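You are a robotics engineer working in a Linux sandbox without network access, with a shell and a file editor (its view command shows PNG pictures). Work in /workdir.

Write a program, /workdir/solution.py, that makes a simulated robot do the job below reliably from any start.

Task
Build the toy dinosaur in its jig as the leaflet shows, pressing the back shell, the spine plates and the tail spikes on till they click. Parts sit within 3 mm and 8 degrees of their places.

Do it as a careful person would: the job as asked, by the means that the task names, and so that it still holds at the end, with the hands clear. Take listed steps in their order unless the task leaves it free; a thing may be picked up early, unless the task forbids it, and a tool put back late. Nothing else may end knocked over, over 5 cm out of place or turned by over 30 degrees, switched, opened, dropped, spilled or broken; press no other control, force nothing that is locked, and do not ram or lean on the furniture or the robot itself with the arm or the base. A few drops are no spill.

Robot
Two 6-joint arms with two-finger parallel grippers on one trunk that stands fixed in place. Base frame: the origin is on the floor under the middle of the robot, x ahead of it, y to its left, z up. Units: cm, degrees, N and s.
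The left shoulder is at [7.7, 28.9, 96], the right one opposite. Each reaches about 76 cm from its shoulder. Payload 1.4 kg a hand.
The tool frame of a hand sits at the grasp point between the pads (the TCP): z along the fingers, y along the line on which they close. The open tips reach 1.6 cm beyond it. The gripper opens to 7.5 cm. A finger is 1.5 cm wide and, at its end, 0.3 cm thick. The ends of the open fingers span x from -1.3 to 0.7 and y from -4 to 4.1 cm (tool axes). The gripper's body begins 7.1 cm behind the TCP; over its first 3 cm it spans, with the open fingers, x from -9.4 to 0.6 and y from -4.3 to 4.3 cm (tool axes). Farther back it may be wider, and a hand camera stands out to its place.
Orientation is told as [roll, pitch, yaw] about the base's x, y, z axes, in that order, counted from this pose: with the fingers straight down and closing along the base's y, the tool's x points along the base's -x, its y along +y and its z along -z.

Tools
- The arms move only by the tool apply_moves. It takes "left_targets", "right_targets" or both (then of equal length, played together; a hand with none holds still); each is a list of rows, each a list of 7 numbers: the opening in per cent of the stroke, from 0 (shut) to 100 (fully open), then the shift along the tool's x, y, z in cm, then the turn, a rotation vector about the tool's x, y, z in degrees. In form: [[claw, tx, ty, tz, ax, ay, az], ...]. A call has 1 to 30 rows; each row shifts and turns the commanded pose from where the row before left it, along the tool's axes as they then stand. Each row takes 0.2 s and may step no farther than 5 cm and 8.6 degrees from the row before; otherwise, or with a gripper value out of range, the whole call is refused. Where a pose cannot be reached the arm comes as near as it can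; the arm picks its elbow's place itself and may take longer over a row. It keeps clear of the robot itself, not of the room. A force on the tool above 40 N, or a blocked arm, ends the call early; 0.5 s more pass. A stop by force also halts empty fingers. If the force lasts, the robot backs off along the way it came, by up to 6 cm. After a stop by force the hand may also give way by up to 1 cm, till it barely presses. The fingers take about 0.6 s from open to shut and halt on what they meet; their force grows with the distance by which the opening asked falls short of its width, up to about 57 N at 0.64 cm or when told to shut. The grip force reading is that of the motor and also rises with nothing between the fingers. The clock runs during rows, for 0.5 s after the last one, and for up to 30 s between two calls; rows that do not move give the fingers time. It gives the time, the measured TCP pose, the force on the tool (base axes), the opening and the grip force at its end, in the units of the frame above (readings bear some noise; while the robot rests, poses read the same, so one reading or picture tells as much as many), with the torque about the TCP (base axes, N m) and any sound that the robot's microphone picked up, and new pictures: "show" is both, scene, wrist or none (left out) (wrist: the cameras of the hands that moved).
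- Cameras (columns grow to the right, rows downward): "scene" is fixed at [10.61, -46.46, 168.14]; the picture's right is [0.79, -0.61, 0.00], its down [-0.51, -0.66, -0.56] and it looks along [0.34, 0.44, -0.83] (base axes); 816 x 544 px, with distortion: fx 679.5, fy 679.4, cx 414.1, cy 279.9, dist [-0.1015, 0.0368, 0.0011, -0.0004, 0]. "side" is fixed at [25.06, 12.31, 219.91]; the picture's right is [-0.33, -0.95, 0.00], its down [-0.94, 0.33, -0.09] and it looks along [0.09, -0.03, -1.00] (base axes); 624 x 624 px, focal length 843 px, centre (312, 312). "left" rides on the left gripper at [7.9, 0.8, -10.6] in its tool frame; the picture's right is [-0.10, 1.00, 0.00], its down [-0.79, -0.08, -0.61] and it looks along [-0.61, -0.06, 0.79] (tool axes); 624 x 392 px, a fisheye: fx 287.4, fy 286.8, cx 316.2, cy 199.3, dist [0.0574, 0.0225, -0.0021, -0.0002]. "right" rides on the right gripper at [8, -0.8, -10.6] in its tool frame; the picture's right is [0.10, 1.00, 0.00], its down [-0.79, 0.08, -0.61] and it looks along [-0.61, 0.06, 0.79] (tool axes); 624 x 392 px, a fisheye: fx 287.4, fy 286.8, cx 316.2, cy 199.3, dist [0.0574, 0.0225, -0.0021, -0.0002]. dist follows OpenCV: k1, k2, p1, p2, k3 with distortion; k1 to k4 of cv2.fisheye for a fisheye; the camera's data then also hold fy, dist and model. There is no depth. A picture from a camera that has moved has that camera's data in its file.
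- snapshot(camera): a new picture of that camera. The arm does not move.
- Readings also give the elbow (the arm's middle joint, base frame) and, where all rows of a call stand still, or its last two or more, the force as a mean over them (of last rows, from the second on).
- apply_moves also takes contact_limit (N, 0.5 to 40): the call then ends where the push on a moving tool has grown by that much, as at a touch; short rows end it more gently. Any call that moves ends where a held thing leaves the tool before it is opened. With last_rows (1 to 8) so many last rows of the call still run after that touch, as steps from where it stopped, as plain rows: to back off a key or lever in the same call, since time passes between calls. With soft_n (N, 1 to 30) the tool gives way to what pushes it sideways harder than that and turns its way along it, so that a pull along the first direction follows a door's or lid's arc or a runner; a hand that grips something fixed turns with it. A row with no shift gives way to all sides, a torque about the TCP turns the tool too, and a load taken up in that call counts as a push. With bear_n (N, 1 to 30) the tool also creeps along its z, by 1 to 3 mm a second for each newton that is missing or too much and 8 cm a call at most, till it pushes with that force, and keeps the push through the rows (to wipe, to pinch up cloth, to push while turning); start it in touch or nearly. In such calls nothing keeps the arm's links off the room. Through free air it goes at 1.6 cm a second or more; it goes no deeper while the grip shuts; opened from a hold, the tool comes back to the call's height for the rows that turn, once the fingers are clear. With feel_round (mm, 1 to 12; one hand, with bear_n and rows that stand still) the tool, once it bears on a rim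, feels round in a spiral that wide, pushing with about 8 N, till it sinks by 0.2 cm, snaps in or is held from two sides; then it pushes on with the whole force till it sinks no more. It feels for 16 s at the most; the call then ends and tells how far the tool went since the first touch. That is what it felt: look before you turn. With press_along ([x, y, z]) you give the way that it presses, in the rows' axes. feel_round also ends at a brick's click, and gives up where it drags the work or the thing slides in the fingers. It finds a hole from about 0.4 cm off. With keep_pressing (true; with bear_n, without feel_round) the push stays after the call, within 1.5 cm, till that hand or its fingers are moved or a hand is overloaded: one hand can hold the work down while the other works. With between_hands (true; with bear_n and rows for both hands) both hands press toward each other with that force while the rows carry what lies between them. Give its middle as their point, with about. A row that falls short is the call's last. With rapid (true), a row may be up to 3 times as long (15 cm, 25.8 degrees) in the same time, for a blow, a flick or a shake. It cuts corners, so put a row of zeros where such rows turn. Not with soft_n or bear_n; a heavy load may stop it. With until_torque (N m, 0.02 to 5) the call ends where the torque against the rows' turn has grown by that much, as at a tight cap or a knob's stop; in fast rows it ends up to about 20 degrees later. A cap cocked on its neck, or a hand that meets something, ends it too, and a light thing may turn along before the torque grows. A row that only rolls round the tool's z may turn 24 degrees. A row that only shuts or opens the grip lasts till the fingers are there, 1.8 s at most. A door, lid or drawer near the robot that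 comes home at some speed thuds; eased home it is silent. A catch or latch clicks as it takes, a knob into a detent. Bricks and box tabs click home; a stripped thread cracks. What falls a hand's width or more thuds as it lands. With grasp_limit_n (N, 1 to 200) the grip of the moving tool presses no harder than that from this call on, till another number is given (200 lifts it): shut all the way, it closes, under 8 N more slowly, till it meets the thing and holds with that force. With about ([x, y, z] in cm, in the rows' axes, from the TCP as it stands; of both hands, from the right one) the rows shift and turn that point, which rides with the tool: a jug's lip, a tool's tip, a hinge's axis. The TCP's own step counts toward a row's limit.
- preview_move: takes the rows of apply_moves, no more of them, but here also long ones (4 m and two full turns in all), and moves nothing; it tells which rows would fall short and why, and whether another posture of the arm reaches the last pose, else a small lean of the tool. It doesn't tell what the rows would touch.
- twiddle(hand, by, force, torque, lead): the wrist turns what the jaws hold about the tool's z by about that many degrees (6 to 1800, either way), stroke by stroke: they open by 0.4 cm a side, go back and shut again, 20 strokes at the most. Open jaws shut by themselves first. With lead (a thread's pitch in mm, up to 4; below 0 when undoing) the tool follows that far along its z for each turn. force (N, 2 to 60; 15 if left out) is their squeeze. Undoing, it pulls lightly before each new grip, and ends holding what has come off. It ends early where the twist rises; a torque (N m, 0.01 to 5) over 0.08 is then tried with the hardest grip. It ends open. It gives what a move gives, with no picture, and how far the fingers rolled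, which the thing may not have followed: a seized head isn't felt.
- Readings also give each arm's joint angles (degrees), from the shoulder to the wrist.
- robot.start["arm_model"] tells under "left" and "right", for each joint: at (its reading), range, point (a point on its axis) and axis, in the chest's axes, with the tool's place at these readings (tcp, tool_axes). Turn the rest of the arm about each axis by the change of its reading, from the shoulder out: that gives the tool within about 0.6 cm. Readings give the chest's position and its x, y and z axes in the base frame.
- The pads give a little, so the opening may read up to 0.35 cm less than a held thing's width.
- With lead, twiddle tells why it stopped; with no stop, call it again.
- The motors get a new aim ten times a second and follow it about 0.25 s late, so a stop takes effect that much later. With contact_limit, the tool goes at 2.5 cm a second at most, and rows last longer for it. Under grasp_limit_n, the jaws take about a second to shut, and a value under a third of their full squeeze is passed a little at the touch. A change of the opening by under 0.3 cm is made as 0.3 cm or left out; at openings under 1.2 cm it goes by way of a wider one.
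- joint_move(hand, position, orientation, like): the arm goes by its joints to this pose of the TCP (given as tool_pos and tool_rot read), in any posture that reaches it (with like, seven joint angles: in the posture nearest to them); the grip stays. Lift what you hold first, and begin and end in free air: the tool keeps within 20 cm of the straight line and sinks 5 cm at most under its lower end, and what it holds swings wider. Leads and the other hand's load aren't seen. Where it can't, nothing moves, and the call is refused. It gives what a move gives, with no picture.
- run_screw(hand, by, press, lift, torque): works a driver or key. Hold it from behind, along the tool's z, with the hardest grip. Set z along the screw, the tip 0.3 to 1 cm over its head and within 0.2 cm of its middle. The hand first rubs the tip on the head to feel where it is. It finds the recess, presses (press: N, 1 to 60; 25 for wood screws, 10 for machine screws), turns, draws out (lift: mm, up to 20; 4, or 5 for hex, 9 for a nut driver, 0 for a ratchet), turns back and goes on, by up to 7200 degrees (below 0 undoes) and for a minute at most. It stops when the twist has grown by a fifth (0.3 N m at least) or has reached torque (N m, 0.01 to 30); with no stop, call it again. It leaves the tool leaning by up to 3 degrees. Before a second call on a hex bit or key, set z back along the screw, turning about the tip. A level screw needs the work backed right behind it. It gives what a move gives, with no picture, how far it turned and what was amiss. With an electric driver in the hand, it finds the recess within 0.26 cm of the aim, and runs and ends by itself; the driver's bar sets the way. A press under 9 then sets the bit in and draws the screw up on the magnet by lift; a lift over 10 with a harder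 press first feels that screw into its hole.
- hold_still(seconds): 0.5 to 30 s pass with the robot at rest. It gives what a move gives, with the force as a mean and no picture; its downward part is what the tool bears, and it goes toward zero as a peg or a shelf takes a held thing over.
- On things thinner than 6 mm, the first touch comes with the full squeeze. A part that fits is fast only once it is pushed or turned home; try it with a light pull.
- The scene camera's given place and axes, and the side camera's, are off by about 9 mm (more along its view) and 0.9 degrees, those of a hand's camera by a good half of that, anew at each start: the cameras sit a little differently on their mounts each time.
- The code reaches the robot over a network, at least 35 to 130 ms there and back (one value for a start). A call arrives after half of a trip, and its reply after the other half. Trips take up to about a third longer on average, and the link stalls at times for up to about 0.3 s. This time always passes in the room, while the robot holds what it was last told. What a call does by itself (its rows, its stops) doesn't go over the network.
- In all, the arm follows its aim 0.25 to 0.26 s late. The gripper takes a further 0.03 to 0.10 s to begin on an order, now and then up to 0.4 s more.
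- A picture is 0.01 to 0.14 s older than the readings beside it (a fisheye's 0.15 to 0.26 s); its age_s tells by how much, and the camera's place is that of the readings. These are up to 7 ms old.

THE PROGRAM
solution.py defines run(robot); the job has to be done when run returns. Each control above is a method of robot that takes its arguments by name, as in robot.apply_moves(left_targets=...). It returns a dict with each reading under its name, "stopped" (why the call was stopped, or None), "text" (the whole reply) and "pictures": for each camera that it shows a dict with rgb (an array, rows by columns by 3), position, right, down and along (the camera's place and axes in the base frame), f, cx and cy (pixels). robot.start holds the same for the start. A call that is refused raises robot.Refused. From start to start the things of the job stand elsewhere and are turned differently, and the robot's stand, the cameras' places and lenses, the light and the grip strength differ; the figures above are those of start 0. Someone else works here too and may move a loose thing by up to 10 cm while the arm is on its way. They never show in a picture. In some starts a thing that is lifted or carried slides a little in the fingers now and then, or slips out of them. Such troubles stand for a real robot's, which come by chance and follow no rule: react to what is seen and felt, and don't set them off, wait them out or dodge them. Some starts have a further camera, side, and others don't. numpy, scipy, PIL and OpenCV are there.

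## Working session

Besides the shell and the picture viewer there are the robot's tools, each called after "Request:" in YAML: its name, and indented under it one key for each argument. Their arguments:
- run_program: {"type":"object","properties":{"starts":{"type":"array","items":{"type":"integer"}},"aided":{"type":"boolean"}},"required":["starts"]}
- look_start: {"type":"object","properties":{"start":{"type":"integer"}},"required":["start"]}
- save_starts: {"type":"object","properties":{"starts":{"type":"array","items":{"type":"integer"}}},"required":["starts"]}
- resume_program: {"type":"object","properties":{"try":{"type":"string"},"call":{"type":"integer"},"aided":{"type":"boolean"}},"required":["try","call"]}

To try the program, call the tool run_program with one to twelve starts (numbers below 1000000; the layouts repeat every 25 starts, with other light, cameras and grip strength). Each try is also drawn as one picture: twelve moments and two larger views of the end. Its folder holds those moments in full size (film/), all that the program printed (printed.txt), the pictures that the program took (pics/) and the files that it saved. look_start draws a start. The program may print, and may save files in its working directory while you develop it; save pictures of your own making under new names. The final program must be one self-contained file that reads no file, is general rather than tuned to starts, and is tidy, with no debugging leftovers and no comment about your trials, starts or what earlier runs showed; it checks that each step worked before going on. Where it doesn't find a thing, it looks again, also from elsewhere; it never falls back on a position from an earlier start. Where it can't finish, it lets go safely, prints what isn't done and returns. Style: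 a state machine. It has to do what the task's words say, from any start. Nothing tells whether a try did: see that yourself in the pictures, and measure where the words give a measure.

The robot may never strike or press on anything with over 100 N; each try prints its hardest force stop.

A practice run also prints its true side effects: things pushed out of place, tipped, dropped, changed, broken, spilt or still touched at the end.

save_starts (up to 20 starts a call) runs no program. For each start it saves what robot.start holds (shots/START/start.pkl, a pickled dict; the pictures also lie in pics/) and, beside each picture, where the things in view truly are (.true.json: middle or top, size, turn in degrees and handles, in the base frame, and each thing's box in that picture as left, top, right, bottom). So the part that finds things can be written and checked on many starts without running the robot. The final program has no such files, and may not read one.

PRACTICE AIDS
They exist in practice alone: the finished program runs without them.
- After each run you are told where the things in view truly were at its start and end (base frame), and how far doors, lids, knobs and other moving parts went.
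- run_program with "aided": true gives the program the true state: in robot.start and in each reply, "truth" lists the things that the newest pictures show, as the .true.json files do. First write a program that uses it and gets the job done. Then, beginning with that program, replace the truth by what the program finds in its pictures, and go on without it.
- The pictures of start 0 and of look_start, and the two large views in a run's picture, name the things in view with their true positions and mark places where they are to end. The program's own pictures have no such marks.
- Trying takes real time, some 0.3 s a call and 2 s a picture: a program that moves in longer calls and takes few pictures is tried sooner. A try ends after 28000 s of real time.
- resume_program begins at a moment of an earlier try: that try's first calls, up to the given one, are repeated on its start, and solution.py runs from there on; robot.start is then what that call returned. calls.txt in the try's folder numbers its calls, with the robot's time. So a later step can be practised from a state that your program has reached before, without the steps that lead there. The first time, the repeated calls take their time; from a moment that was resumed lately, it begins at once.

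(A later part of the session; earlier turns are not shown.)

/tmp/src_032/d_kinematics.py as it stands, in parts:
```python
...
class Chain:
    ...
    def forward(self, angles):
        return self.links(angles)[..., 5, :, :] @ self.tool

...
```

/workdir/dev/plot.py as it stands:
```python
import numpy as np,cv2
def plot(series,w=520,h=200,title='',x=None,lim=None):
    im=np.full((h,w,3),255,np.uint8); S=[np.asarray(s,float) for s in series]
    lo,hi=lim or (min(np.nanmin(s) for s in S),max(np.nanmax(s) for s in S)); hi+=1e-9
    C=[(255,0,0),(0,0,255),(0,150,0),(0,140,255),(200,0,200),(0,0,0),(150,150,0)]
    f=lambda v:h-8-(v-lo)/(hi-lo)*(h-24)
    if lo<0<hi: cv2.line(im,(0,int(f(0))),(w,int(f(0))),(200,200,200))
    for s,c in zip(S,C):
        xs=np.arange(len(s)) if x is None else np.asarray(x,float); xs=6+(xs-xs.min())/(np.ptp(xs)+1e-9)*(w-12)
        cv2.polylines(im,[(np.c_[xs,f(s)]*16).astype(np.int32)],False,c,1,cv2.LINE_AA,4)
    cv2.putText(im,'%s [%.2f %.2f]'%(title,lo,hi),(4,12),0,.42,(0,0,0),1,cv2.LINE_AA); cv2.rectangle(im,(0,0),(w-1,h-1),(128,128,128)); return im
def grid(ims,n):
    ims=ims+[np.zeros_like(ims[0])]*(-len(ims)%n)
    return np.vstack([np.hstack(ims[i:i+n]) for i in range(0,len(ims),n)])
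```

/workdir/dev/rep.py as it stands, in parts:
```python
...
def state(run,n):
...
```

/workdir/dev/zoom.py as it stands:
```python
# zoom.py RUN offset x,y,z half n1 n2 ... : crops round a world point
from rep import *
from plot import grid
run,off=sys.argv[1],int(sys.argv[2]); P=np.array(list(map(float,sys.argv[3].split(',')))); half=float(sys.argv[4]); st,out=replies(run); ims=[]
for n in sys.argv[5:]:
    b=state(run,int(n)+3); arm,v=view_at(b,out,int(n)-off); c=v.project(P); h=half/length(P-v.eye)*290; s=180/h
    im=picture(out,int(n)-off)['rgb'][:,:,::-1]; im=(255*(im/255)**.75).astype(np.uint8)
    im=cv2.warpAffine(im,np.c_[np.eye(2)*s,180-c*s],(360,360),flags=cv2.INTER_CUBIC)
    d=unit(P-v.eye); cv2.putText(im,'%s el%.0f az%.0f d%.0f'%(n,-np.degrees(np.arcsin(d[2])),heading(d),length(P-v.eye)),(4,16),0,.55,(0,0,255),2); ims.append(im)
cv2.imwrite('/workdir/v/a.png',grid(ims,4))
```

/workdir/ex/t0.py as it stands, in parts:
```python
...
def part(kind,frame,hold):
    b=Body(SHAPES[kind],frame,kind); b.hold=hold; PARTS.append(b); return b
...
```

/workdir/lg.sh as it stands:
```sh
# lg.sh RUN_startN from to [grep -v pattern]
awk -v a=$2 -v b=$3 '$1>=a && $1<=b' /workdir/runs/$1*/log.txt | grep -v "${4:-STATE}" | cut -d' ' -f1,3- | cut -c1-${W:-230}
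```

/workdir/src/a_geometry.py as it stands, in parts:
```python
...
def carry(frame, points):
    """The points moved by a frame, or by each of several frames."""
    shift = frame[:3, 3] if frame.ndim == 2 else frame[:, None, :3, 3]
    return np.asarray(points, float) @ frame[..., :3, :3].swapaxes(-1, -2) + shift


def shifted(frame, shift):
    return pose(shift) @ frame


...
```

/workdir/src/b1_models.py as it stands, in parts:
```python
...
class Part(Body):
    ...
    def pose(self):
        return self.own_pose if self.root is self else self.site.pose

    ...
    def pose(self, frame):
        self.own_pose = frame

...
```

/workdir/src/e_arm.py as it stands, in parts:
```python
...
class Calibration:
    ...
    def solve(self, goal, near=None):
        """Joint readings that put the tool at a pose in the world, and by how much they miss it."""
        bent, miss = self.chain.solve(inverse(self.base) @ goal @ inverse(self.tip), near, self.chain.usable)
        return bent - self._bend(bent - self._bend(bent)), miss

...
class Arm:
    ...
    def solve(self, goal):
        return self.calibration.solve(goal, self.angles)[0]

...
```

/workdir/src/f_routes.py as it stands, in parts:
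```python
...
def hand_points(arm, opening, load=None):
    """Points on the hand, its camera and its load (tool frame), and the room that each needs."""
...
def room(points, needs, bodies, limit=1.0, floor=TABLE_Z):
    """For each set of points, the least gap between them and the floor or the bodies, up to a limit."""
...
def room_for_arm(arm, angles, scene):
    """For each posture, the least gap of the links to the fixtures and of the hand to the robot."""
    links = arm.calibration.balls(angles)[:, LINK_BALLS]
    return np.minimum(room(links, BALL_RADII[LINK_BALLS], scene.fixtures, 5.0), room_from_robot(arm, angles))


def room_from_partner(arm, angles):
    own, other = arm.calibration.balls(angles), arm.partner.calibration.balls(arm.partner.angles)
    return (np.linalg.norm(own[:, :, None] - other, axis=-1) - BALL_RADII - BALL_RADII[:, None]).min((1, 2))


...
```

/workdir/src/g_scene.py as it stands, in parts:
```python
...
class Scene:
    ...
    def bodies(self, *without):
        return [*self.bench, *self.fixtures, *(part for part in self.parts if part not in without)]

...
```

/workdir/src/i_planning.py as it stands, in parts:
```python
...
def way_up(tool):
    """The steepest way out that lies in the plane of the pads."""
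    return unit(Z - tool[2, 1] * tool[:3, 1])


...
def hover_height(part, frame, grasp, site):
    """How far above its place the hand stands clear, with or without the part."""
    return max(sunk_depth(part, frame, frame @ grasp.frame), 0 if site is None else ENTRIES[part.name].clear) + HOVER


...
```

Request:
run_program:
  starts: [35,36,37,38,39,40,41,42,43,44,45,47]
  aided: true

```text
start 35: the program ran to its end; ended at 2096 s after 1720 calls; force stops 0; side effects: none; picture: runs/034_start35/film.png
truly, at the start (base frame, cm): belly shell middle [37.0, 35.0, 74.1], turned -91.0 degrees; dinosaur leg middle [24.0, 18.8, 75.6], turned -63.0 degrees; dinosaur leg middle [45.2, 1.0, 75.6], turned -18.0 degrees; dinosaur leg middle [46.1, 16.0, 75.6], turned 79.0 degrees; dinosaur leg middle [23.5, 28.7, 75.6], turned -9.0 degrees; dinosaur head middle [20.8, -22.9, 74.1], turned 123.0 degrees; dinosaur tail middle [21.9, -8.5, 74.1], turned -126.0 degrees; back shell middle [48.0, 28.5, 74.9], turned -73.0 degrees; small spine plate middle [41.0, -31.0, 74.6], turned -90.0 degrees; medium spine plate middle [41.0, -41.0, 74.9], turned -90.0 degrees; large spine plate middle [46.5, -31.0, 75.2], turned -90.0 degrees; medium spine plate middle [41.0, -26.0, 74.9], turned -90.0 degrees; small spine plate middle [46.5, -26.0, 74.6], turned -90.0 degrees; medium spine plate middle [46.5, -36.0, 74.9], turned -90.0 degrees; small spine plate middle [41.0, -36.0, 74.6], turned -90.0 degrees; small spine plate middle [46.5, -41.0, 74.6], turned -90.0 degrees
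truly, at the end (base frame, cm): belly shell middle [36.1, -0.2, 77.3], turned -89.0 degrees; dinosaur leg middle [39.3, 3.0, 76.7], turned -90.0 degrees; dinosaur leg middle [32.7, 3.0, 76.6], turned 91.0 degrees; dinosaur leg middle [32.8, -3.4, 76.6], turned 90.0 degrees; dinosaur leg middle [39.4, -3.4, 76.7], turned -90.0 degrees; dinosaur head middle [36.1, 10.2, 78.4], turned -91.0 degrees; dinosaur tail middle [36.2, -12.9, 78.3], turned -90.0 degrees; back shell middle [36.1, -0.2, 80.2], turned -89.0 degrees; small spine plate middle [36.0, 4.6, 82.5], turned -87.0 degrees; medium spine plate middle [36.1, -2.6, 83.2], turned 91.0 degrees; large spine plate middle [36.1, -0.2, 83.5], turned -89.0 degrees; medium spine plate middle [36.1, 2.2, 83.2], turned -88.0 degrees; small spine plate middle [36.1, 8.4, 80.3], turned -89.0 degrees; medium spine plate middle [36.2, -8.7, 80.5], turned 91.0 degrees; small spine plate middle [36.2, -5.0, 82.5], turned -88.0 degrees; small spine plate middle [36.2, -11.4, 79.8], turned 90.0 degrees
Not done: tail spike
calls 1720 pics 231 sim 2096 cpu 394 wall 2632

start 36: the program ran to its end; ended at 645 s after 434 calls; force stops 0; side effects: none; picture: runs/034_start36/film.png
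truly, at the start (base frame, cm): belly shell middle [24.8, 22.1, 74.1], turned -78.0 degrees; dinosaur leg middle [36.2, 39.7, 75.6], turned -87.0 degrees; dinosaur leg middle [19.0, 37.9, 75.6], turned 31.0 degrees; dinosaur leg middle [49.1, 13.4, 75.6], turned 125.0 degrees; dinosaur leg middle [46.3, 24.0, 75.6], turned -111.0 degrees; dinosaur head middle [28.3, -21.8, 74.1], turned -104.0 degrees; dinosaur tail middle [25.2, -1.1, 74.1], turned -111.0 degrees; back shell middle [47.9, 36.4, 74.9], turned -103.0 degrees; small spine plate middle [41.0, -21.0, 74.6], turned -90.0 degrees; medium spine plate middle [41.0, -31.0, 74.9], turned -90.0 degrees; large spine plate middle [46.5, -21.0, 75.2], turned -90.0 degrees; medium spine plate middle [41.0, -16.0, 74.9], turned -90.0 degrees; small spine plate middle [46.5, -16.0, 74.6], turned -90.0 degrees; medium spine plate middle [46.5, -26.0, 74.9], turned -90.0 degrees; small spine plate middle [41.0, -26.0, 74.6], turned -90.0 degrees; small spine plate middle [46.5, -31.0, 74.6], turned -90.0 degrees
truly, at the end (base frame, cm): belly shell middle [36.0, 9.6, 77.3], turned -91.0 degrees; dinosaur leg middle [39.5, 12.8, 76.6], turned -91.0 degrees; dinosaur leg middle [19.0, 37.9, 75.6], turned 31.0 degrees; dinosaur leg middle [32.8, 12.8, 76.7], turned 91.0 degrees; dinosaur leg middle [32.6, 6.5, 76.7], turned 89.0 degrees; dinosaur head middle [28.3, -21.8, 74.1], turned -104.0 degrees; dinosaur tail middle [25.2, -1.1, 74.1], turned -111.0 degrees; back shell middle [47.9, 36.4, 74.9], turned -103.0 degrees; small spine plate middle [41.0, -21.0, 74.6], turned -90.0 degrees; medium spine plate middle [41.0, -31.0, 74.9], turned -90.0 degrees; large spine plate middle [46.5, -21.0, 75.2], turned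 -90.0 degrees; medium spine plate middle [41.0, -16.0, 74.9], turned -90.0 degrees; small spine plate middle [46.5, -16.0, 74.6], turned -90.0 degrees; medium spine plate middle [46.5, -26.0, 74.9], turned -90.0 degrees; small spine plate middle [41.0, -26.0, 74.6], turned -90.0 degrees; small spine plate middle [46.5, -31.0, 74.6], turned -90.0 degrees
Not done: leg, head, tail, back shell, small plate on the back, medium plate on the back, large plate on the back, medium plate on the back, small plate on the back, small plate on the head, medium plate on the tail, small plate on the tail, tail spike, tail spike, tail spike, tail spike
calls 434 pics 73 sim 645 cpu 252 wall 1002

start 37: the program ran to its end; ended at 2010 s after 1622 calls; force stops 0; side effects: none; picture: runs/034_start37/film.png
truly, at the start (base frame, cm): belly shell middle [46.5, 34.5, 74.1], turned -86.0 degrees; dinosaur leg middle [33.6, 32.4, 75.6], turned 5.0 degrees; dinosaur leg middle [38.5, 41.4, 75.6], turned -104.0 degrees; dinosaur leg middle [37.9, 51.3, 73.1], turned -179.0 degrees; dinosaur leg middle [33.8, 18.7, 75.6], turned -141.0 degrees; dinosaur head middle [65.9, -24.3, 73.3], turned -16.0 degrees; dinosaur tail middle [34.8, -3.2, 74.1], turned -87.0 degrees; back shell middle [65.1, 35.4, 74.2], turned 162.0 degrees; small spine plate middle [51.0, -21.0, 74.6], turned -90.0 degrees; medium spine plate middle [51.0, -31.0, 74.9], turned -90.0 degrees; large spine plate middle [56.5, -21.0, 75.2], turned -90.0 degrees; medium spine plate middle [51.0, -16.0, 74.9], turned -90.0 degrees; small spine plate middle [56.5, -16.0, 74.6], turned -90.0 degrees; medium spine plate middle [56.5, -26.0, 74.9], turned -90.0 degrees; small spine plate middle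 [51.0, -26.0, 74.6], turned -90.0 degrees; small spine plate middle [56.5, -31.0, 74.6], turned -90.0 degrees
truly, at the end (base frame, cm): belly shell middle [46.1, 9.7, 77.3], turned -89.0 degrees; dinosaur leg middle [42.7, 12.9, 76.6], turned 90.0 degrees; dinosaur leg middle [49.3, 12.9, 76.6], turned -90.0 degrees; dinosaur leg middle [42.7, 6.5, 76.6], turned 92.0 degrees; dinosaur leg middle [49.4, 6.5, 76.7], turned -90.0 degrees; dinosaur head middle [46.0, 20.1, 78.4], turned -90.0 degrees; dinosaur tail middle [46.2, -2.9, 78.3], turned -90.0 degrees; back shell middle [46.1, 9.7, 80.2], turned 91.0 degrees; small spine plate middle [45.9, 14.5, 82.5], turned -89.0 degrees; medium spine plate middle [46.1, 7.3, 83.2], turned -88.0 degrees; large spine plate middle [46.1, 9.7, 83.5], turned -90.0 degrees; medium spine plate middle [46.0, 12.1, 83.2], turned -90.0 degrees; small spine plate middle [46.2, -1.4, 79.8], turned -90.0 degrees; medium spine plate middle [46.2, 1.3, 80.5], turned -89.0 degrees; small spine plate middle [46.2, 4.9, 82.5], turned -87.0 degrees; small spine plate middle [46.0, 18.3, 80.3], turned 87.0 degrees
The dinosaur is built.
calls 1621 pics 219 sim 2010 cpu 237 wall 2531

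start 38: the program ran to its end; ended at 202 s after 124 calls; force stops 0; side effects: none; picture: runs/034_start38/film.png
truly, at the start (base frame, cm): belly shell middle [25.0, -0.3, 74.1], turned 86.0 degrees; dinosaur leg middle [26.5, -12.9, 75.6], turned -86.0 degrees; dinosaur leg middle [45.1, 14.2, 75.6], turned -85.0 degrees; dinosaur leg middle [29.0, 26.9, 73.1], turned 157.0 degrees; dinosaur leg middle [66.1, 7.2, 74.8], turned 56.0 degrees; dinosaur head middle [27.0, -44.2, 74.1], turned 54.0 degrees; dinosaur tail middle [31.7, -31.0, 74.1], turned 82.0 degrees; back shell middle [51.0, 10.5, 74.9], turned -93.0 degrees; small spine plate middle [46.0, -46.0, 74.6], turned -90.0 degrees; medium spine plate middle [46.0, -56.0, 74.9], turned -90.0 degrees; large spine plate middle [51.5, -46.0, 75.2], turned -90.0 degrees; medium spine plate middle [46.0, -41.0, 74.9], turned -90.0 degrees; small spine plate middle [51.5, -41.0, 74.6], turned -90.0 degrees; medium spine plate middle [51.5, -51.0, 74.9], turned -90.0 degrees; small spine plate middle [46.0, -51.0, 74.6], turned -90.0 degrees; small spine plate middle [51.5, -56.0, 74.6], turned -90.0 degrees
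truly, at the end (base frame, cm): belly shell middle [40.9, -15.2, 77.3], turned 90.0 degrees; dinosaur leg middle [26.5, -12.9, 75.6], turned -86.0 degrees; dinosaur leg middle [45.1, 14.2, 75.6], turned -85.0 degrees; dinosaur leg middle [29.0, 26.9, 73.1], turned 157.0 degrees; dinosaur leg middle [66.1, 7.2, 74.8], turned 56.0 degrees; dinosaur head middle [27.0, -44.2, 74.1], turned 54.0 degrees; dinosaur tail middle [31.7, -31.0, 74.1], turned 82.0 degrees; back shell middle [51.0, 10.5, 74.9], turned -93.0 degrees; small spine plate middle [46.0, -46.0, 74.6], turned -90.0 degrees; medium spine plate middle [46.0, -56.0, 74.9], turned -90.0 degrees; large spine plate middle [51.5, -46.0, 75.2], turned -90.0 degrees; medium spine plate middle [46.0, -41.0, 74.9], turned -90.0 degrees; small spine plate middle [51.5, -41.0, 74.6], turned -90.0 degrees; medium spine plate middle [51.5, -51.0, 74.9], turned -90.0 degrees; small spine plate middle [46.0, -51.0, 74.6], turned -90.0 degrees; small spine plate middle [51.5, -56.0, 74.6], turned -90.0 degrees
Not done: leg, leg, leg, leg, head, tail, back shell, small plate on the back, medium plate on the back, large plate on the back, medium plate on the back, small plate on the back, small plate on the head, medium plate on the tail, small plate on the tail, tail spike, tail spike, tail spike, tail spike
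calls 124 pics 27 sim 202 cpu 54 wall 286

start 39: the program ran to its end; ended at 1859 s after 1617 calls; force stops 0; side effects: none; picture: runs/034_start39/film.png
truly, at the start (base frame, cm): belly shell middle [39.6, 44.6, 74.1], turned -78.0 degrees; dinosaur leg middle [26.5, 44.9, 75.6], turned 2.0 degrees; dinosaur leg middle [41.8, 60.1, 74.8], turned -132.0 degrees; dinosaur leg middle [64.3, 36.4, 74.8], turned -94.0 degrees; dinosaur leg middle [27.4, 28.4, 75.6], turned -148.0 degrees; dinosaur head middle [30.6, -23.1, 74.1], turned -103.0 degrees; dinosaur tail middle [24.7, 5.0, 74.1], turned 94.0 degrees; back shell middle [52.2, 43.7, 74.9], turned 80.0 degrees; small spine plate middle [46.0, -16.0, 74.6], turned -90.0 degrees; medium spine plate middle [46.0, -26.0, 74.9], turned -90.0 degrees; large spine plate middle [51.5, -16.0, 75.2], turned -90.0 degrees; medium spine plate middle [46.0, -11.0, 74.9], turned -90.0 degrees; small spine plate middle [51.5, -11.0, 74.6], turned -90.0 degrees; medium spine plate middle [51.5, -21.0, 74.9], turned -90.0 degrees; small spine plate middle [46.0, -21.0, 74.6], turned -90.0 degrees; small spine plate middle [51.5, -26.0, 74.6], turned -90.0 degrees
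truly, at the end (base frame, cm): belly shell middle [41.0, 14.7, 77.3], turned -90.0 degrees; dinosaur leg middle [44.3, 17.9, 76.6], turned -91.0 degrees; dinosaur leg middle [37.7, 11.5, 76.7], turned 90.0 degrees; dinosaur leg middle [44.3, 11.5, 76.7], turned -89.0 degrees; dinosaur leg middle [37.7, 18.0, 76.6], turned 89.0 degrees; dinosaur head middle [41.0, 25.1, 78.4], turned -90.0 degrees; dinosaur tail middle [41.1, 2.1, 78.3], turned -89.0 degrees; back shell middle [41.0, 14.7, 80.2], turned -90.0 degrees; small spine plate middle [41.0, 19.5, 82.5], turned -90.0 degrees; medium spine plate middle [41.0, 12.3, 83.2], turned -91.0 degrees; large spine plate middle [41.0, 14.7, 83.5], turned -90.0 degrees; medium spine plate middle [41.0, 17.1, 83.2], turned -88.0 degrees; small spine plate middle [41.0, 23.3, 80.3], turned -90.0 degrees; medium spine plate middle [41.0, 6.2, 80.5], turned 92.0 degrees; small spine plate middle [41.1, 3.5, 79.8], turned 92.0 degrees; small spine plate middle [41.0, 9.9, 82.5], turned 92.0 degrees
The dinosaur is built.
calls 1617 pics 209 sim 1859 cpu 251 wall 2429

start 40: the program ran to its end; ended at 597 s after 503 calls; force stops 0; side effects: none; picture: runs/034_start40/film.png
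truly, at the start (base frame, cm): belly shell middle [47.2, 39.6, 74.1], turned -98.0 degrees; dinosaur leg middle [44.6, 51.6, 74.8], turned 67.0 degrees; dinosaur leg middle [27.8, 45.0, 74.8], turned 90.0 degrees; dinosaur leg middle [29.9, 31.0, 75.6], turned 35.0 degrees; dinosaur leg middle [36.3, 22.8, 75.6], turned -126.0 degrees; dinosaur head middle [30.3, -26.0, 74.1], turned -92.0 degrees; dinosaur tail middle [29.8, -2.1, 74.1], turned 75.0 degrees; back shell middle [64.4, 34.2, 74.2], turned 139.0 degrees; small spine plate middle [51.0, -21.0, 74.6], turned -90.0 degrees; medium spine plate middle [51.0, -31.0, 74.9], turned -90.0 degrees; large spine plate middle [56.5, -21.0, 75.2], turned -90.0 degrees; medium spine plate middle [51.0, -16.0, 74.9], turned -90.0 degrees; small spine plate middle [56.5, -16.0, 74.6], turned -90.0 degrees; medium spine plate middle [56.5, -26.0, 74.9], turned -90.0 degrees; small spine plate middle [51.0, -26.0, 74.6], turned -90.0 degrees; small spine plate middle [56.5, -31.0, 74.6], turned -90.0 degrees
truly, at the end (base frame, cm): belly shell middle [54.7, 11.7, 74.1], turned -90.0 degrees; dinosaur leg middle [44.6, 51.6, 74.8], turned 67.0 degrees; dinosaur leg middle [27.8, 45.0, 74.8], turned 90.0 degrees; dinosaur leg middle [42.8, 12.6, 76.6], turned 89.0 degrees; dinosaur leg middle [50.1, 12.5, 76.6], turned -91.0 degrees; dinosaur head middle [30.3, -26.0, 74.1], turned -92.0 degrees; dinosaur tail middle [29.8, -2.1, 74.1], turned 75.0 degrees; back shell middle [64.4, 34.2, 74.2], turned 139.0 degrees; small spine plate middle [51.0, -21.0, 74.6], turned -90.0 degrees; medium spine plate middle [51.0, -31.0, 74.9], turned -90.0 degrees; large spine plate middle [56.5, -21.0, 75.2], turned -90.0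 degrees; medium spine plate middle [51.0, -16.0, 74.9], turned -90.0 degrees; small spine plate middle [56.5, -16.0, 74.6], turned -90.0 degrees; medium spine plate middle [56.5, -26.0, 74.9], turned -90.0 degrees; small spine plate middle [51.0, -26.0, 74.6], turned -90.0 degrees; small spine plate middle [56.5, -31.0, 74.6], turned -90.0 degrees
Not done: leg, leg, leg, head, tail, back shell, small plate on the back, medium plate on the back, large plate on the back, medium plate on the back, small plate on the back, small plate on the head, medium plate on the tail, small plate on the tail, tail spike, tail spike, tail spike, tail spike
calls 503 pics 84 sim 597 cpu 97 wall 799

start 41: the program ran to its end; ended at 2344 s after 1938 calls; force stops 0; side effects: none; picture: runs/034_start41/film.png
truly, at the start (base frame, cm): belly shell middle [43.9, 49.7, 74.1], turned 90.0 degrees; dinosaur leg middle [29.6, 53.2, 75.6], turned 74.0 degrees; dinosaur leg middle [32.6, 28.6, 75.6], turned -106.0 degrees; dinosaur leg middle [69.0, 40.6, 74.8], turned -73.0 degrees; dinosaur leg middle [33.1, 20.7, 75.6], turned 98.0 degrees; dinosaur head middle [30.5, -5.9, 74.1], turned 106.0 degrees; dinosaur tail middle [31.7, 6.2, 74.1], turned 45.0 degrees; back shell middle [60.8, 51.7, 74.9], turned 159.0 degrees; small spine plate middle [51.0, -11.0, 74.6], turned -90.0 degrees; medium spine plate middle [51.0, -21.0, 74.9], turned -90.0 degrees; large spine plate middle [56.5, -11.0, 75.2], turned -90.0 degrees; medium spine plate middle [51.0, -6.0, 74.9], turned -90.0 degrees; small spine plate middle [56.5, -6.0, 74.6], turned -90.0 degrees; medium spine plate middle [56.5, -16.0, 74.9], turned -90.0 degrees; small spine plate middle [51.0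, -16.0, 74.6], turned -90.0 degrees; small spine plate middle [56.5, -21.0, 74.6], turned -90.0 degrees
truly, at the end (base frame, cm): belly shell middle [46.0, 19.8, 77.3], turned 90.0 degrees; dinosaur leg middle [42.7, 23.0, 76.7], turned 93.0 degrees; dinosaur leg middle [49.3, 23.0, 76.6], turned -94.0 degrees; dinosaur leg middle [49.4, 16.6, 76.7], turned -93.0 degrees; dinosaur leg middle [42.7, 16.6, 76.6], turned 92.0 degrees; dinosaur head middle [46.1, 30.3, 78.4], turned -91.0 degrees; dinosaur tail middle [46.1, 7.3, 78.3], turned -90.0 degrees; back shell middle [46.0, 19.8, 80.2], turned 91.0 degrees; small spine plate middle [46.0, 24.7, 82.5], turned -91.0 degrees; medium spine plate middle [46.1, 11.4, 80.5], turned -91.0 degrees; large spine plate middle [46.0, 19.8, 83.5], turned 91.0 degrees; medium spine plate middle [46.0, 22.2, 83.2], turned -89.0 degrees; small spine plate middle [46.1, 8.7, 79.8], turned -88.0 degrees; medium spine plate middle [46.1, 17.4, 83.2], turned -89.0 degrees; small spine plate middle [46.1, 15.1, 82.5], turned -89.0 degrees; small spine plate middle [46.1, 28.4, 80.3], turned -88.0 degrees
The dinosaur is built.
calls 1938 pics 256 sim 2344 cpu 571 wall 3219

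start 42: the program ran to its end; ended at 2136 s after 1775 calls; force stops 0; side effects: none; picture: runs/034_start42/film.png
truly, at the start (base frame, cm): belly shell middle [51.5, 34.5, 74.1], turned -86.0 degrees; dinosaur leg middle [37.9, 18.5, 75.6], turned -113.0 degrees; dinosaur leg middle [48.7, 53.8, 74.8], turned -27.0 degrees; dinosaur leg middle [40.2, 27.6, 75.6], turned 169.0 degrees; dinosaur leg middle [69.6, 32.5, 74.8], turned -46.0 degrees; dinosaur head middle [42.4, -34.5, 74.1], turned -57.0 degrees; dinosaur tail middle [36.3, 1.6, 74.1], turned -107.0 degrees; back shell middle [68.9, 41.8, 74.3], turned -35.0 degrees; small spine plate middle [56.0, -21.0, 74.6], turned -90.0 degrees; medium spine plate middle [56.0, -31.0, 74.9], turned -90.0 degrees; large spine plate middle [61.5, -21.0, 75.2], turned -90.0 degrees; medium spine plate middle [56.0, -16.0, 74.9], turned -90.0 degrees; small spine plate middle [61.5, -16.0, 74.6], turned -90.0 degrees; medium spine plate middle [61.5, -26.0, 74.9], turned -90.0 degrees; small spine plate middle [56.0, -26.0, 74.6], turned -90.0 degrees; small spine plate middle [61.5, -31.0, 74.6], turned -90.0 degrees
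truly, at the end (base frame, cm): belly shell middle [51.0, 9.7, 77.3], turned -91.0 degrees; dinosaur leg middle [54.3, 12.9, 76.7], turned -89.0 degrees; dinosaur leg middle [47.6, 6.5, 76.7], turned 89.0 degrees; dinosaur leg middle [47.7, 12.9, 76.7], turned 89.0 degrees; dinosaur leg middle [54.2, 6.4, 76.6], turned -90.0 degrees; dinosaur head middle [51.2, 20.0, 78.4], turned -91.0 degrees; dinosaur tail middle [50.8, -2.9, 78.3], turned -90.0 degrees; back shell middle [51.0, 9.7, 80.2], turned 89.0 degrees; small spine plate middle [50.9, 4.9, 82.5], turned -92.0 degrees; medium spine plate middle [51.0, 12.1, 83.2], turned 88.0 degrees; large spine plate middle [51.0, 9.7, 83.5], turned -91.0 degrees; medium spine plate middle [50.9, 7.3, 83.2], turned -91.0 degrees; small spine plate middle [51.2, 18.2, 80.3], turned -91.0 degrees; medium spine plate middle [50.8, 1.2, 80.5], turned -88.0 degrees; small spine plate middle [51.0, 14.5, 82.5], turned -93.0 degrees; small spine plate middle [39.1, -6.7, 73.0], turned -120.0 degrees
Not done: small plate on the tail, tail spike, tail spike, tail spike, tail spike
calls 1775 pics 245 sim 2136 cpu 274 wall 2667

start 43: the program ran to its end; ended at 2391 s after 1881 calls; force stops 0; side effects: none; picture: runs/034_start43/film.png
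truly, at the start (base frame, cm): belly shell middle [48.4, 9.7, 74.1], turned 86.0 degrees; dinosaur leg middle [38.1, 34.0, 75.6], turned 9.0 degrees; dinosaur leg middle [17.3, 46.0, 74.8], turned 1.0 degrees; dinosaur leg middle [23.8, 19.4, 75.6], turned 31.0 degrees; dinosaur leg middle [30.7, 31.1, 75.6], turned -114.0 degrees; dinosaur head middle [34.8, -37.9, 73.9], turned -130.0 degrees; dinosaur tail middle [24.8, -3.2, 74.1], turned -87.0 degrees; back shell middle [50.7, 35.9, 74.9], turned -30.0 degrees; small spine plate middle [41.0, -21.0, 74.6], turned -90.0 degrees; medium spine plate middle [41.0, -31.0, 74.9], turned -90.0 degrees; large spine plate middle [46.5, -21.0, 75.2], turned -90.0 degrees; medium spine plate middle [41.0, -16.0, 74.9], turned -90.0 degrees; small spine plate middle [46.5, -16.0, 74.6], turned -90.0 degrees; medium spine plate middle [46.5, -26.0, 74.9], turned -90.0 degrees; small spine plate middle [41.0, -26.0, 74.6], turned -90.0 degrees; small spine plate middle [46.5, -31.0, 74.6], turned -90.0 degrees
truly, at the end (base frame, cm): belly shell middle [36.1, 9.7, 77.3], turned 91.0 degrees; dinosaur leg middle [32.7, 13.0, 76.6], turned 88.0 degrees; dinosaur leg middle [39.5, 6.6, 76.6], turned -88.0 degrees; dinosaur leg middle [32.8, 6.6, 76.6], turned 89.0 degrees; dinosaur leg middle [39.4, 13.0, 76.6], turned -88.0 degrees; dinosaur head middle [36.0, 20.2, 78.4], turned -89.0 degrees; dinosaur tail middle [36.2, -2.9, 78.3], turned -90.0 degrees; back shell middle [36.1, 9.7, 80.2], turned -89.0 degrees; small spine plate middle [36.2, 4.9, 82.5], turned -89.0 degrees; medium spine plate middle [36.2, 7.3, 83.2], turned -89.0 degrees; large spine plate middle [36.1, 9.7, 83.5], turned -88.0 degrees; medium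 spine plate middle [36.1, 12.1, 83.2], turned -89.0 degrees; small spine plate middle [36.0, 18.4, 80.3], turned -89.0 degrees; medium spine plate middle [36.2, 1.2, 80.5], turned 91.0 degrees; small spine plate middle [36.0, 14.5, 82.5], turned 91.0 degrees; small spine plate middle [36.2, -1.5, 79.8], turned 91.0 degrees
The dinosaur is built.
calls 1881 pics 254 sim 2391 cpu 293 wall 3086

start 44: the program ran to its end; ended at 2288 s after 1798 calls; force stops 0; side effects: none; picture: runs/034_start44/film.png
truly, at the start (base frame, cm): belly shell middle [35.7, 58.8, 74.1], turned -107.0 degrees; dinosaur leg middle [27.0, 30.7, 75.6], turned 137.0 degrees; dinosaur leg middle [21.4, 22.6, 75.6], turned -125.0 degrees; dinosaur leg middle [36.9, 43.4, 75.6], turned -123.0 degrees; dinosaur leg middle [49.4, 21.0, 75.6], turned 23.0 degrees; dinosaur head middle [65.5, -17.2, 73.3], turned 121.0 degrees; dinosaur tail middle [21.6, 4.5, 74.1], turned -113.0 degrees; back shell middle [56.3, 50.5, 74.1], turned -111.0 degrees; small spine plate middle [41.0, -11.0, 74.6], turned -90.0 degrees; medium spine plate middle [41.0, -21.0, 74.9], turned -90.0 degrees; large spine plate middle [46.5, -11.0, 75.2], turned -90.0 degrees; medium spine plate middle [41.0, -6.0, 74.9], turned -90.0 degrees; small spine plate middle [46.5, -6.0, 74.6], turned -90.0 degrees; medium spine plate middle [46.5, -16.0, 74.9], turned -90.0 degrees; small spine plate middle [41.0, -16.0, 74.6], turned -90.0 degrees; small spine plate middle [46.5, -21.0, 74.6], turned -90.0 degrees
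truly, at the end (base frame, cm): belly shell middle [36.1, 19.7, 77.3], turned 91.0 degrees; dinosaur leg middle [39.4, 16.5, 76.6], turned -89.0 degrees; dinosaur leg middle [32.8, 16.5, 76.6], turned 87.0 degrees; dinosaur leg middle [39.4, 22.9, 76.6], turned -88.0 degrees; dinosaur leg middle [32.8, 22.9, 76.6], turned 89.0 degrees; dinosaur head middle [36.1, 30.1, 78.4], turned -90.0 degrees; dinosaur tail middle [36.2, 7.1, 78.3], turned -90.0 degrees; back shell middle [36.1, 19.7, 80.2], turned -90.0 degrees; small spine plate middle [36.1, 24.5, 82.5], turned 90.0 degrees; medium spine plate middle [36.1, 17.3, 83.2], turned -89.0 degrees; large spine plate middle [36.1, 19.7, 83.5], turned -91.0 degrees; medium spine plate middle [36.1, 22.1, 83.2], turned 89.0 degrees; small spine plate middle [36.1, 28.2, 80.3], turned -89.0 degrees; medium spine plate middle [36.2, 11.3, 80.5], turned -90.0 degrees; small spine plate middle [36.1, 14.9, 82.5], turned -89.0 degrees; small spine plate middle [36.2, 8.6, 79.8], turned 90.0 degrees
The dinosaur is built.
calls 1798 pics 237 sim 2288 cpu 322 wall 2865

start 45: the program ran to its end; ended at 1052 s after 867 calls; force stops 0; side effects: none; picture: runs/034_start45/film.png
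truly, at the start (base frame, cm): belly shell middle [23.8, 49.2, 74.1], turned -146.0 degrees; dinosaur leg middle [19.6, 22.6, 75.6], turned 66.0 degrees; dinosaur leg middle [33.6, 55.3, 75.6], turned 180.0 degrees; dinosaur leg middle [27.6, 37.9, 75.6], turned -175.0 degrees; dinosaur leg middle [57.4, 43.9, 74.8], turned -174.0 degrees; dinosaur head middle [26.5, -24.0, 74.1], turned 153.0 degrees; dinosaur tail middle [24.8, 6.8, 74.1], turned -87.0 degrees; back shell middle [40.2, 44.4, 74.9], turned 41.0 degrees; small spine plate middle [41.0, -11.0, 74.6], turned -90.0 degrees; medium spine plate middle [41.0, -21.0, 74.9], turned -90.0 degrees; large spine plate middle [46.5, -11.0, 75.2], turned -90.0 degrees; medium spine plate middle [41.0, -6.0, 74.9], turned -90.0 degrees; small spine plate middle [46.5, -6.0, 74.6], turned -90.0 degrees; medium spine plate middle [46.5, -16.0, 74.9], turned -90.0 degrees; small spine plate middle [41.0, -16.0, 74.6], turned -90.0 degrees; small spine plate middle [46.5, -21.0, 74.6], turned -90.0 degrees
truly, at the end (base frame, cm): belly shell middle [40.7, 20.6, 76.5], turned -91.0 degrees; dinosaur leg middle [44.6, 16.8, 74.0], turned -92.0 degrees; dinosaur leg middle [37.6, 23.9, 78.3], turned 88.0 degrees; dinosaur leg middle [44.9, 22.7, 74.0], turned -72.0 degrees; dinosaur leg middle [37.5, 17.4, 78.4], turned 92.0 degrees; dinosaur head middle [41.4, 31.0, 76.8], turned -88.0 degrees; dinosaur tail middle [40.8, 8.0, 76.9], turned -94.0 degrees; back shell middle [49.0, 20.1, 75.5], turned 95.0 degrees; small spine plate middle [49.7, 25.0, 77.5], turned 95.0 degrees; medium spine plate middle [41.0, -21.0, 74.9], turned -90.0 degrees; large spine plate middle [46.5, -11.0, 75.2], turned -90.0 degrees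; medium spine plate middle [36.0, 21.2, 76.2], turned 179.0 degrees; small spine plate middle [46.5, -6.0, 74.6], turned -90.0 degrees; medium spine plate middle [46.5, -16.0, 74.9], turned -90.0 degrees; small spine plate middle [41.0, -16.0, 74.6], turned -90.0 degrees; small spine plate middle [46.5, -21.0, 74.6], turned -90.0 degrees
Not done: medium plate on the back, large plate on the back, medium plate on the back, small plate on the back, small plate on the head, medium plate on the tail, small plate on the tail, tail spike, tail spike, tail spike, tail spike
calls 867 pics 127 sim 1052 cpu 162 wall 1383

start 47: the program ran to its end; ended at 1282 s after 903 calls; force stops 0; side effects: none; picture: runs/034_start47/film.png
truly, at the start (base frame, cm): belly shell middle [43.1, 54.8, 74.1], turned 56.0 degrees; dinosaur leg middle [70.4, 47.2, 74.8], turned -66.0 degrees; dinosaur leg middle [37.1, 44.5, 75.6], turned -29.0 degrees; dinosaur leg middle [32.1, 27.5, 75.6], turned -137.0 degrees; dinosaur leg middle [29.2, 21.7, 75.6], turned -161.0 degrees; dinosaur head middle [40.4, -28.2, 73.7], turned -41.0 degrees; dinosaur tail middle [32.7, 8.0, 74.1], turned 85.0 degrees; back shell middle [57.0, 43.4, 74.9], turned -93.0 degrees; small spine plate middle [51.0, -11.0, 74.6], turned -90.0 degrees; medium spine plate middle [51.0, -21.0, 74.9], turned -90.0 degrees; large spine plate middle [56.5, -11.0, 75.2], turned -90.0 degrees; medium spine plate middle [51.0, -6.0, 74.9], turned -90.0 degrees; small spine plate middle [56.5, -6.0, 74.6], turned -90.0 degrees; medium spine plate middle [56.5, -16.0, 74.9], turned -90.0 degrees; small spine plate middle [51.0, -16.0, 74.6], turned -90.0 degrees; small spine plate middle [56.5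, -21.0, 74.6], turned -90.0 degrees
truly, at the end (base frame, cm): belly shell middle [45.9, 19.9, 77.3], turned 90.0 degrees; dinosaur leg middle [49.2, 16.7, 76.6], turned -91.0 degrees; dinosaur leg middle [42.6, 16.5, 76.7], turned 95.0 degrees; dinosaur leg middle [42.6, 23.1, 76.7], turned 89.0 degrees; dinosaur leg middle [49.3, 23.2, 76.6], turned -87.0 degrees; dinosaur head middle [35.9, -12.9, 73.9], turned 27.0 degrees; dinosaur tail middle [32.7, 8.0, 74.1], turned 85.0 degrees; back shell middle [57.0, 43.4, 74.9], turned -93.0 degrees; small spine plate middle [51.0, -11.0, 74.6], turned -90.0 degrees; medium spine plate middle [51.0, -21.0, 74.9], turned -90.0 degrees; large spine plate middle [56.5, -11.0, 75.2], turned -90.0 degrees; medium spine plate middle [51.0, -6.0, 74.9], turned -90.0 degrees; small spine plate middle [56.5, -6.0, 74.6], turned -90.0 degrees; medium spine plate middle [56.5, -16.0, 74.9], turned -90.0 degrees; small spine plate middle [51.0, -16.0, 74.6], turned -90.0 degrees; small spine plate middle [56.5, -21.0, 74.6], turned -90.0 degrees
Not done: head, tail, back shell, small plate on the back, medium plate on the back, large plate on the back, medium plate on the back, small plate on the back, small plate on the head, medium plate on the tail, small plate on the tail, tail spike, tail spike, tail spike, tail spike
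calls 903 pics 128 sim 1282 cpu 705 wall 2157
```

```bash
cd /workdir && cp -r src /tmp/src_034
for d in runs/034_*; do echo "== ${d#runs/034_start}: $(grep -h 'MISHAP' $d/log.txt | cut -d' ' -f4- | cut -c1-48 | sort | uniq -c | sort -rn | head -5 | awk '{$1=$1};1' | tr '\n' ';')"; done; for s in 36 38; do grep -h "PLAN\|found\|MISHAP" runs/034_start$s/log.txt | tail -6 | cut -c1-120; done
```

```text
== 35: 
== 36: 5 the leg is not where it should be;
== 37: 2 the arm found no way;
== 38: 9 the arm found no way;
== 39: 1 the spike has slid in the fingers;1 the fingers don't get round the spike;
== 40: 9 the leg is not where it should be;3 the belly is not where it should be;1 something has been moved;
== 41: 1 the spike has slid in the fingers;
== 42: 3 the fingers don't get round the small plate;1 the small plate has slid in the fingers;1 the leg is not where it should be;1 the fingers missed the small plate;1 the arm found no way;
== 43: 1 the tail slipped out;1 the spike has slid in the fingers;1 the belly has slid in the fingers;
== 44: 
== 45: 8 the medium plate is not where it should be;1 the medium plate has slid in the fingers;
== 47: 1 the belly has slid in the fingers;
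393 539s PLAN leg left cost 11.7 from [-17.   28.3   2.9] to None [9.5 3.7 0. ] rough [[0.85, -0.53, 0.0], [0.1, 0.14, -
405 581s MISHAP the leg is not where it should be
413 590s found [] missing ['leg']
416 596s found [('leg', array([-17. ,  28.3,   2.9]), np.float64(0.86))] missing []
416 596s PLAN leg left cost 11.7 from [-17.   28.3   2.9] to None [9.5 3.7 0. ] rough [[0.85, -0.53, 0.01], [0.1, 0.14, 
428 638s MISHAP the leg is not where it should be
115 186s PLAN leg left cost 3.8 from [25.1 22.5  2. ] to leg [0. 0. 0.]  [[0.0, -1.0, 0.0], [-0.71, 0.0, -0.71], [1.93, 
116 189s MISHAP the arm found no way
118 192s PLAN leg left cost 3.8 from [25.1 22.5  2. ] to leg [0. 0. 0.]  [[0.0, -1.0, 0.0], [-0.71, 0.0, -0.71], [1.93, 
119 195s MISHAP the arm found no way
121 197s PLAN leg left cost 3.8 from [25.1 22.5  2. ] to leg [0. 0. 0.]  [[0.0, -1.0, 0.0], [-0.71, 0.0, -0.71], [1.93, 
122 200s MISHAP the arm found no way
```

```bash
cd /workdir && W=130 bash lg.sh 034_start36 393 406 "STATE" | head -5; cd dev; python3 - <<'E'
from rep import *
b=state('034_start38',115); m=b.move; arm=m.arm; sc=b.scene
tool=m.part.pose@m.grasp.frame; h=hover_height(m.part,m.part.pose,m.grasp,None); goal=shifted(tool,way_up(tool)*h)
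q,miss=arm.calibration.solve(goal); print(q,miss,arm.angles,sc.leaflet.pose[:3,3])
pts,needs=hand_points(arm,m.grasp.opening); E_=np.array([arm.angles,q])
print([ (x.name,room(carry(arm.calibration.tool(E_),pts),needs,[x],2.0).round(2)) for x in sc.bodies() if room(carry(arm.calibration.tool(E_),pts),needs,[x],2.0,-99).min()<2], room_for_arm(arm,E_,sc), room_from_partner(arm,E_))
for lift in (2.5,5,7.5,10):
    q2=arm.chain.solve(shifted(arm.chain.forward(q),Z*lift)[None],q[None],arm.chain.safe,.05)[0]; print(lift,q2.round(),room(carry(arm.calibration.tool(q2),pts),needs,sc.bodies(),2.0),room_for_arm(arm,q2,sc))
E
python3 zoom.py 034_start36 0 -17,28.3,2.9 6 396 405
```

```text
393  look#393 0.75 [-0.3 -0.3 0.6|-0.0 0.1 -0.2]
393 found [('leg', array([-17. ,  28.3,   2.9]), np.float64(0.85))] missing []
393 PLAN leg left cost 11.7 from [-17.   28.3   2.9] to None [9.5 3.7 0. ] rough [[0.85, -0.53, 0.0], [0.1, 0.14, -0.98], [0.39, -
396  look#396 0.50 [-0.2 0.5 -0.3|0.1 0.0 0.1] | leg 0.52 [-0.4 -0.8 -0.3|0.2 -0.0 1.0]
405  look#405 0.30 [0.0 0.0 0.0|0.0 0.0 0.0] | leg 0.00 [0.0 0.0 0.0|0.0 0.0 0.0]
[ 19.332  58.465  60.7    13.524  81.23  -11.974] 3.226823190520203e-06 [-29.812 -12.689 108.391  62.     90.202  -0.015] [20.333 -2.4   -0.8  ]
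[('leaflet', array([2.  , 1.31]))] [5. 5.] [44.697 47.104]
2.5 [[ 19.  57.  58.  18.  81. -12.]] [1.418] [5.]
5 [[ 19.  55.  55.  22.  81. -12.]] [2.] [5.]
7.5 [[ 19.  55.  50.  28.  81. -12.]] [2.] [5.]
10 [[ 19.  55.  44.  34.  81. -12.]] [2.] [5.]
```

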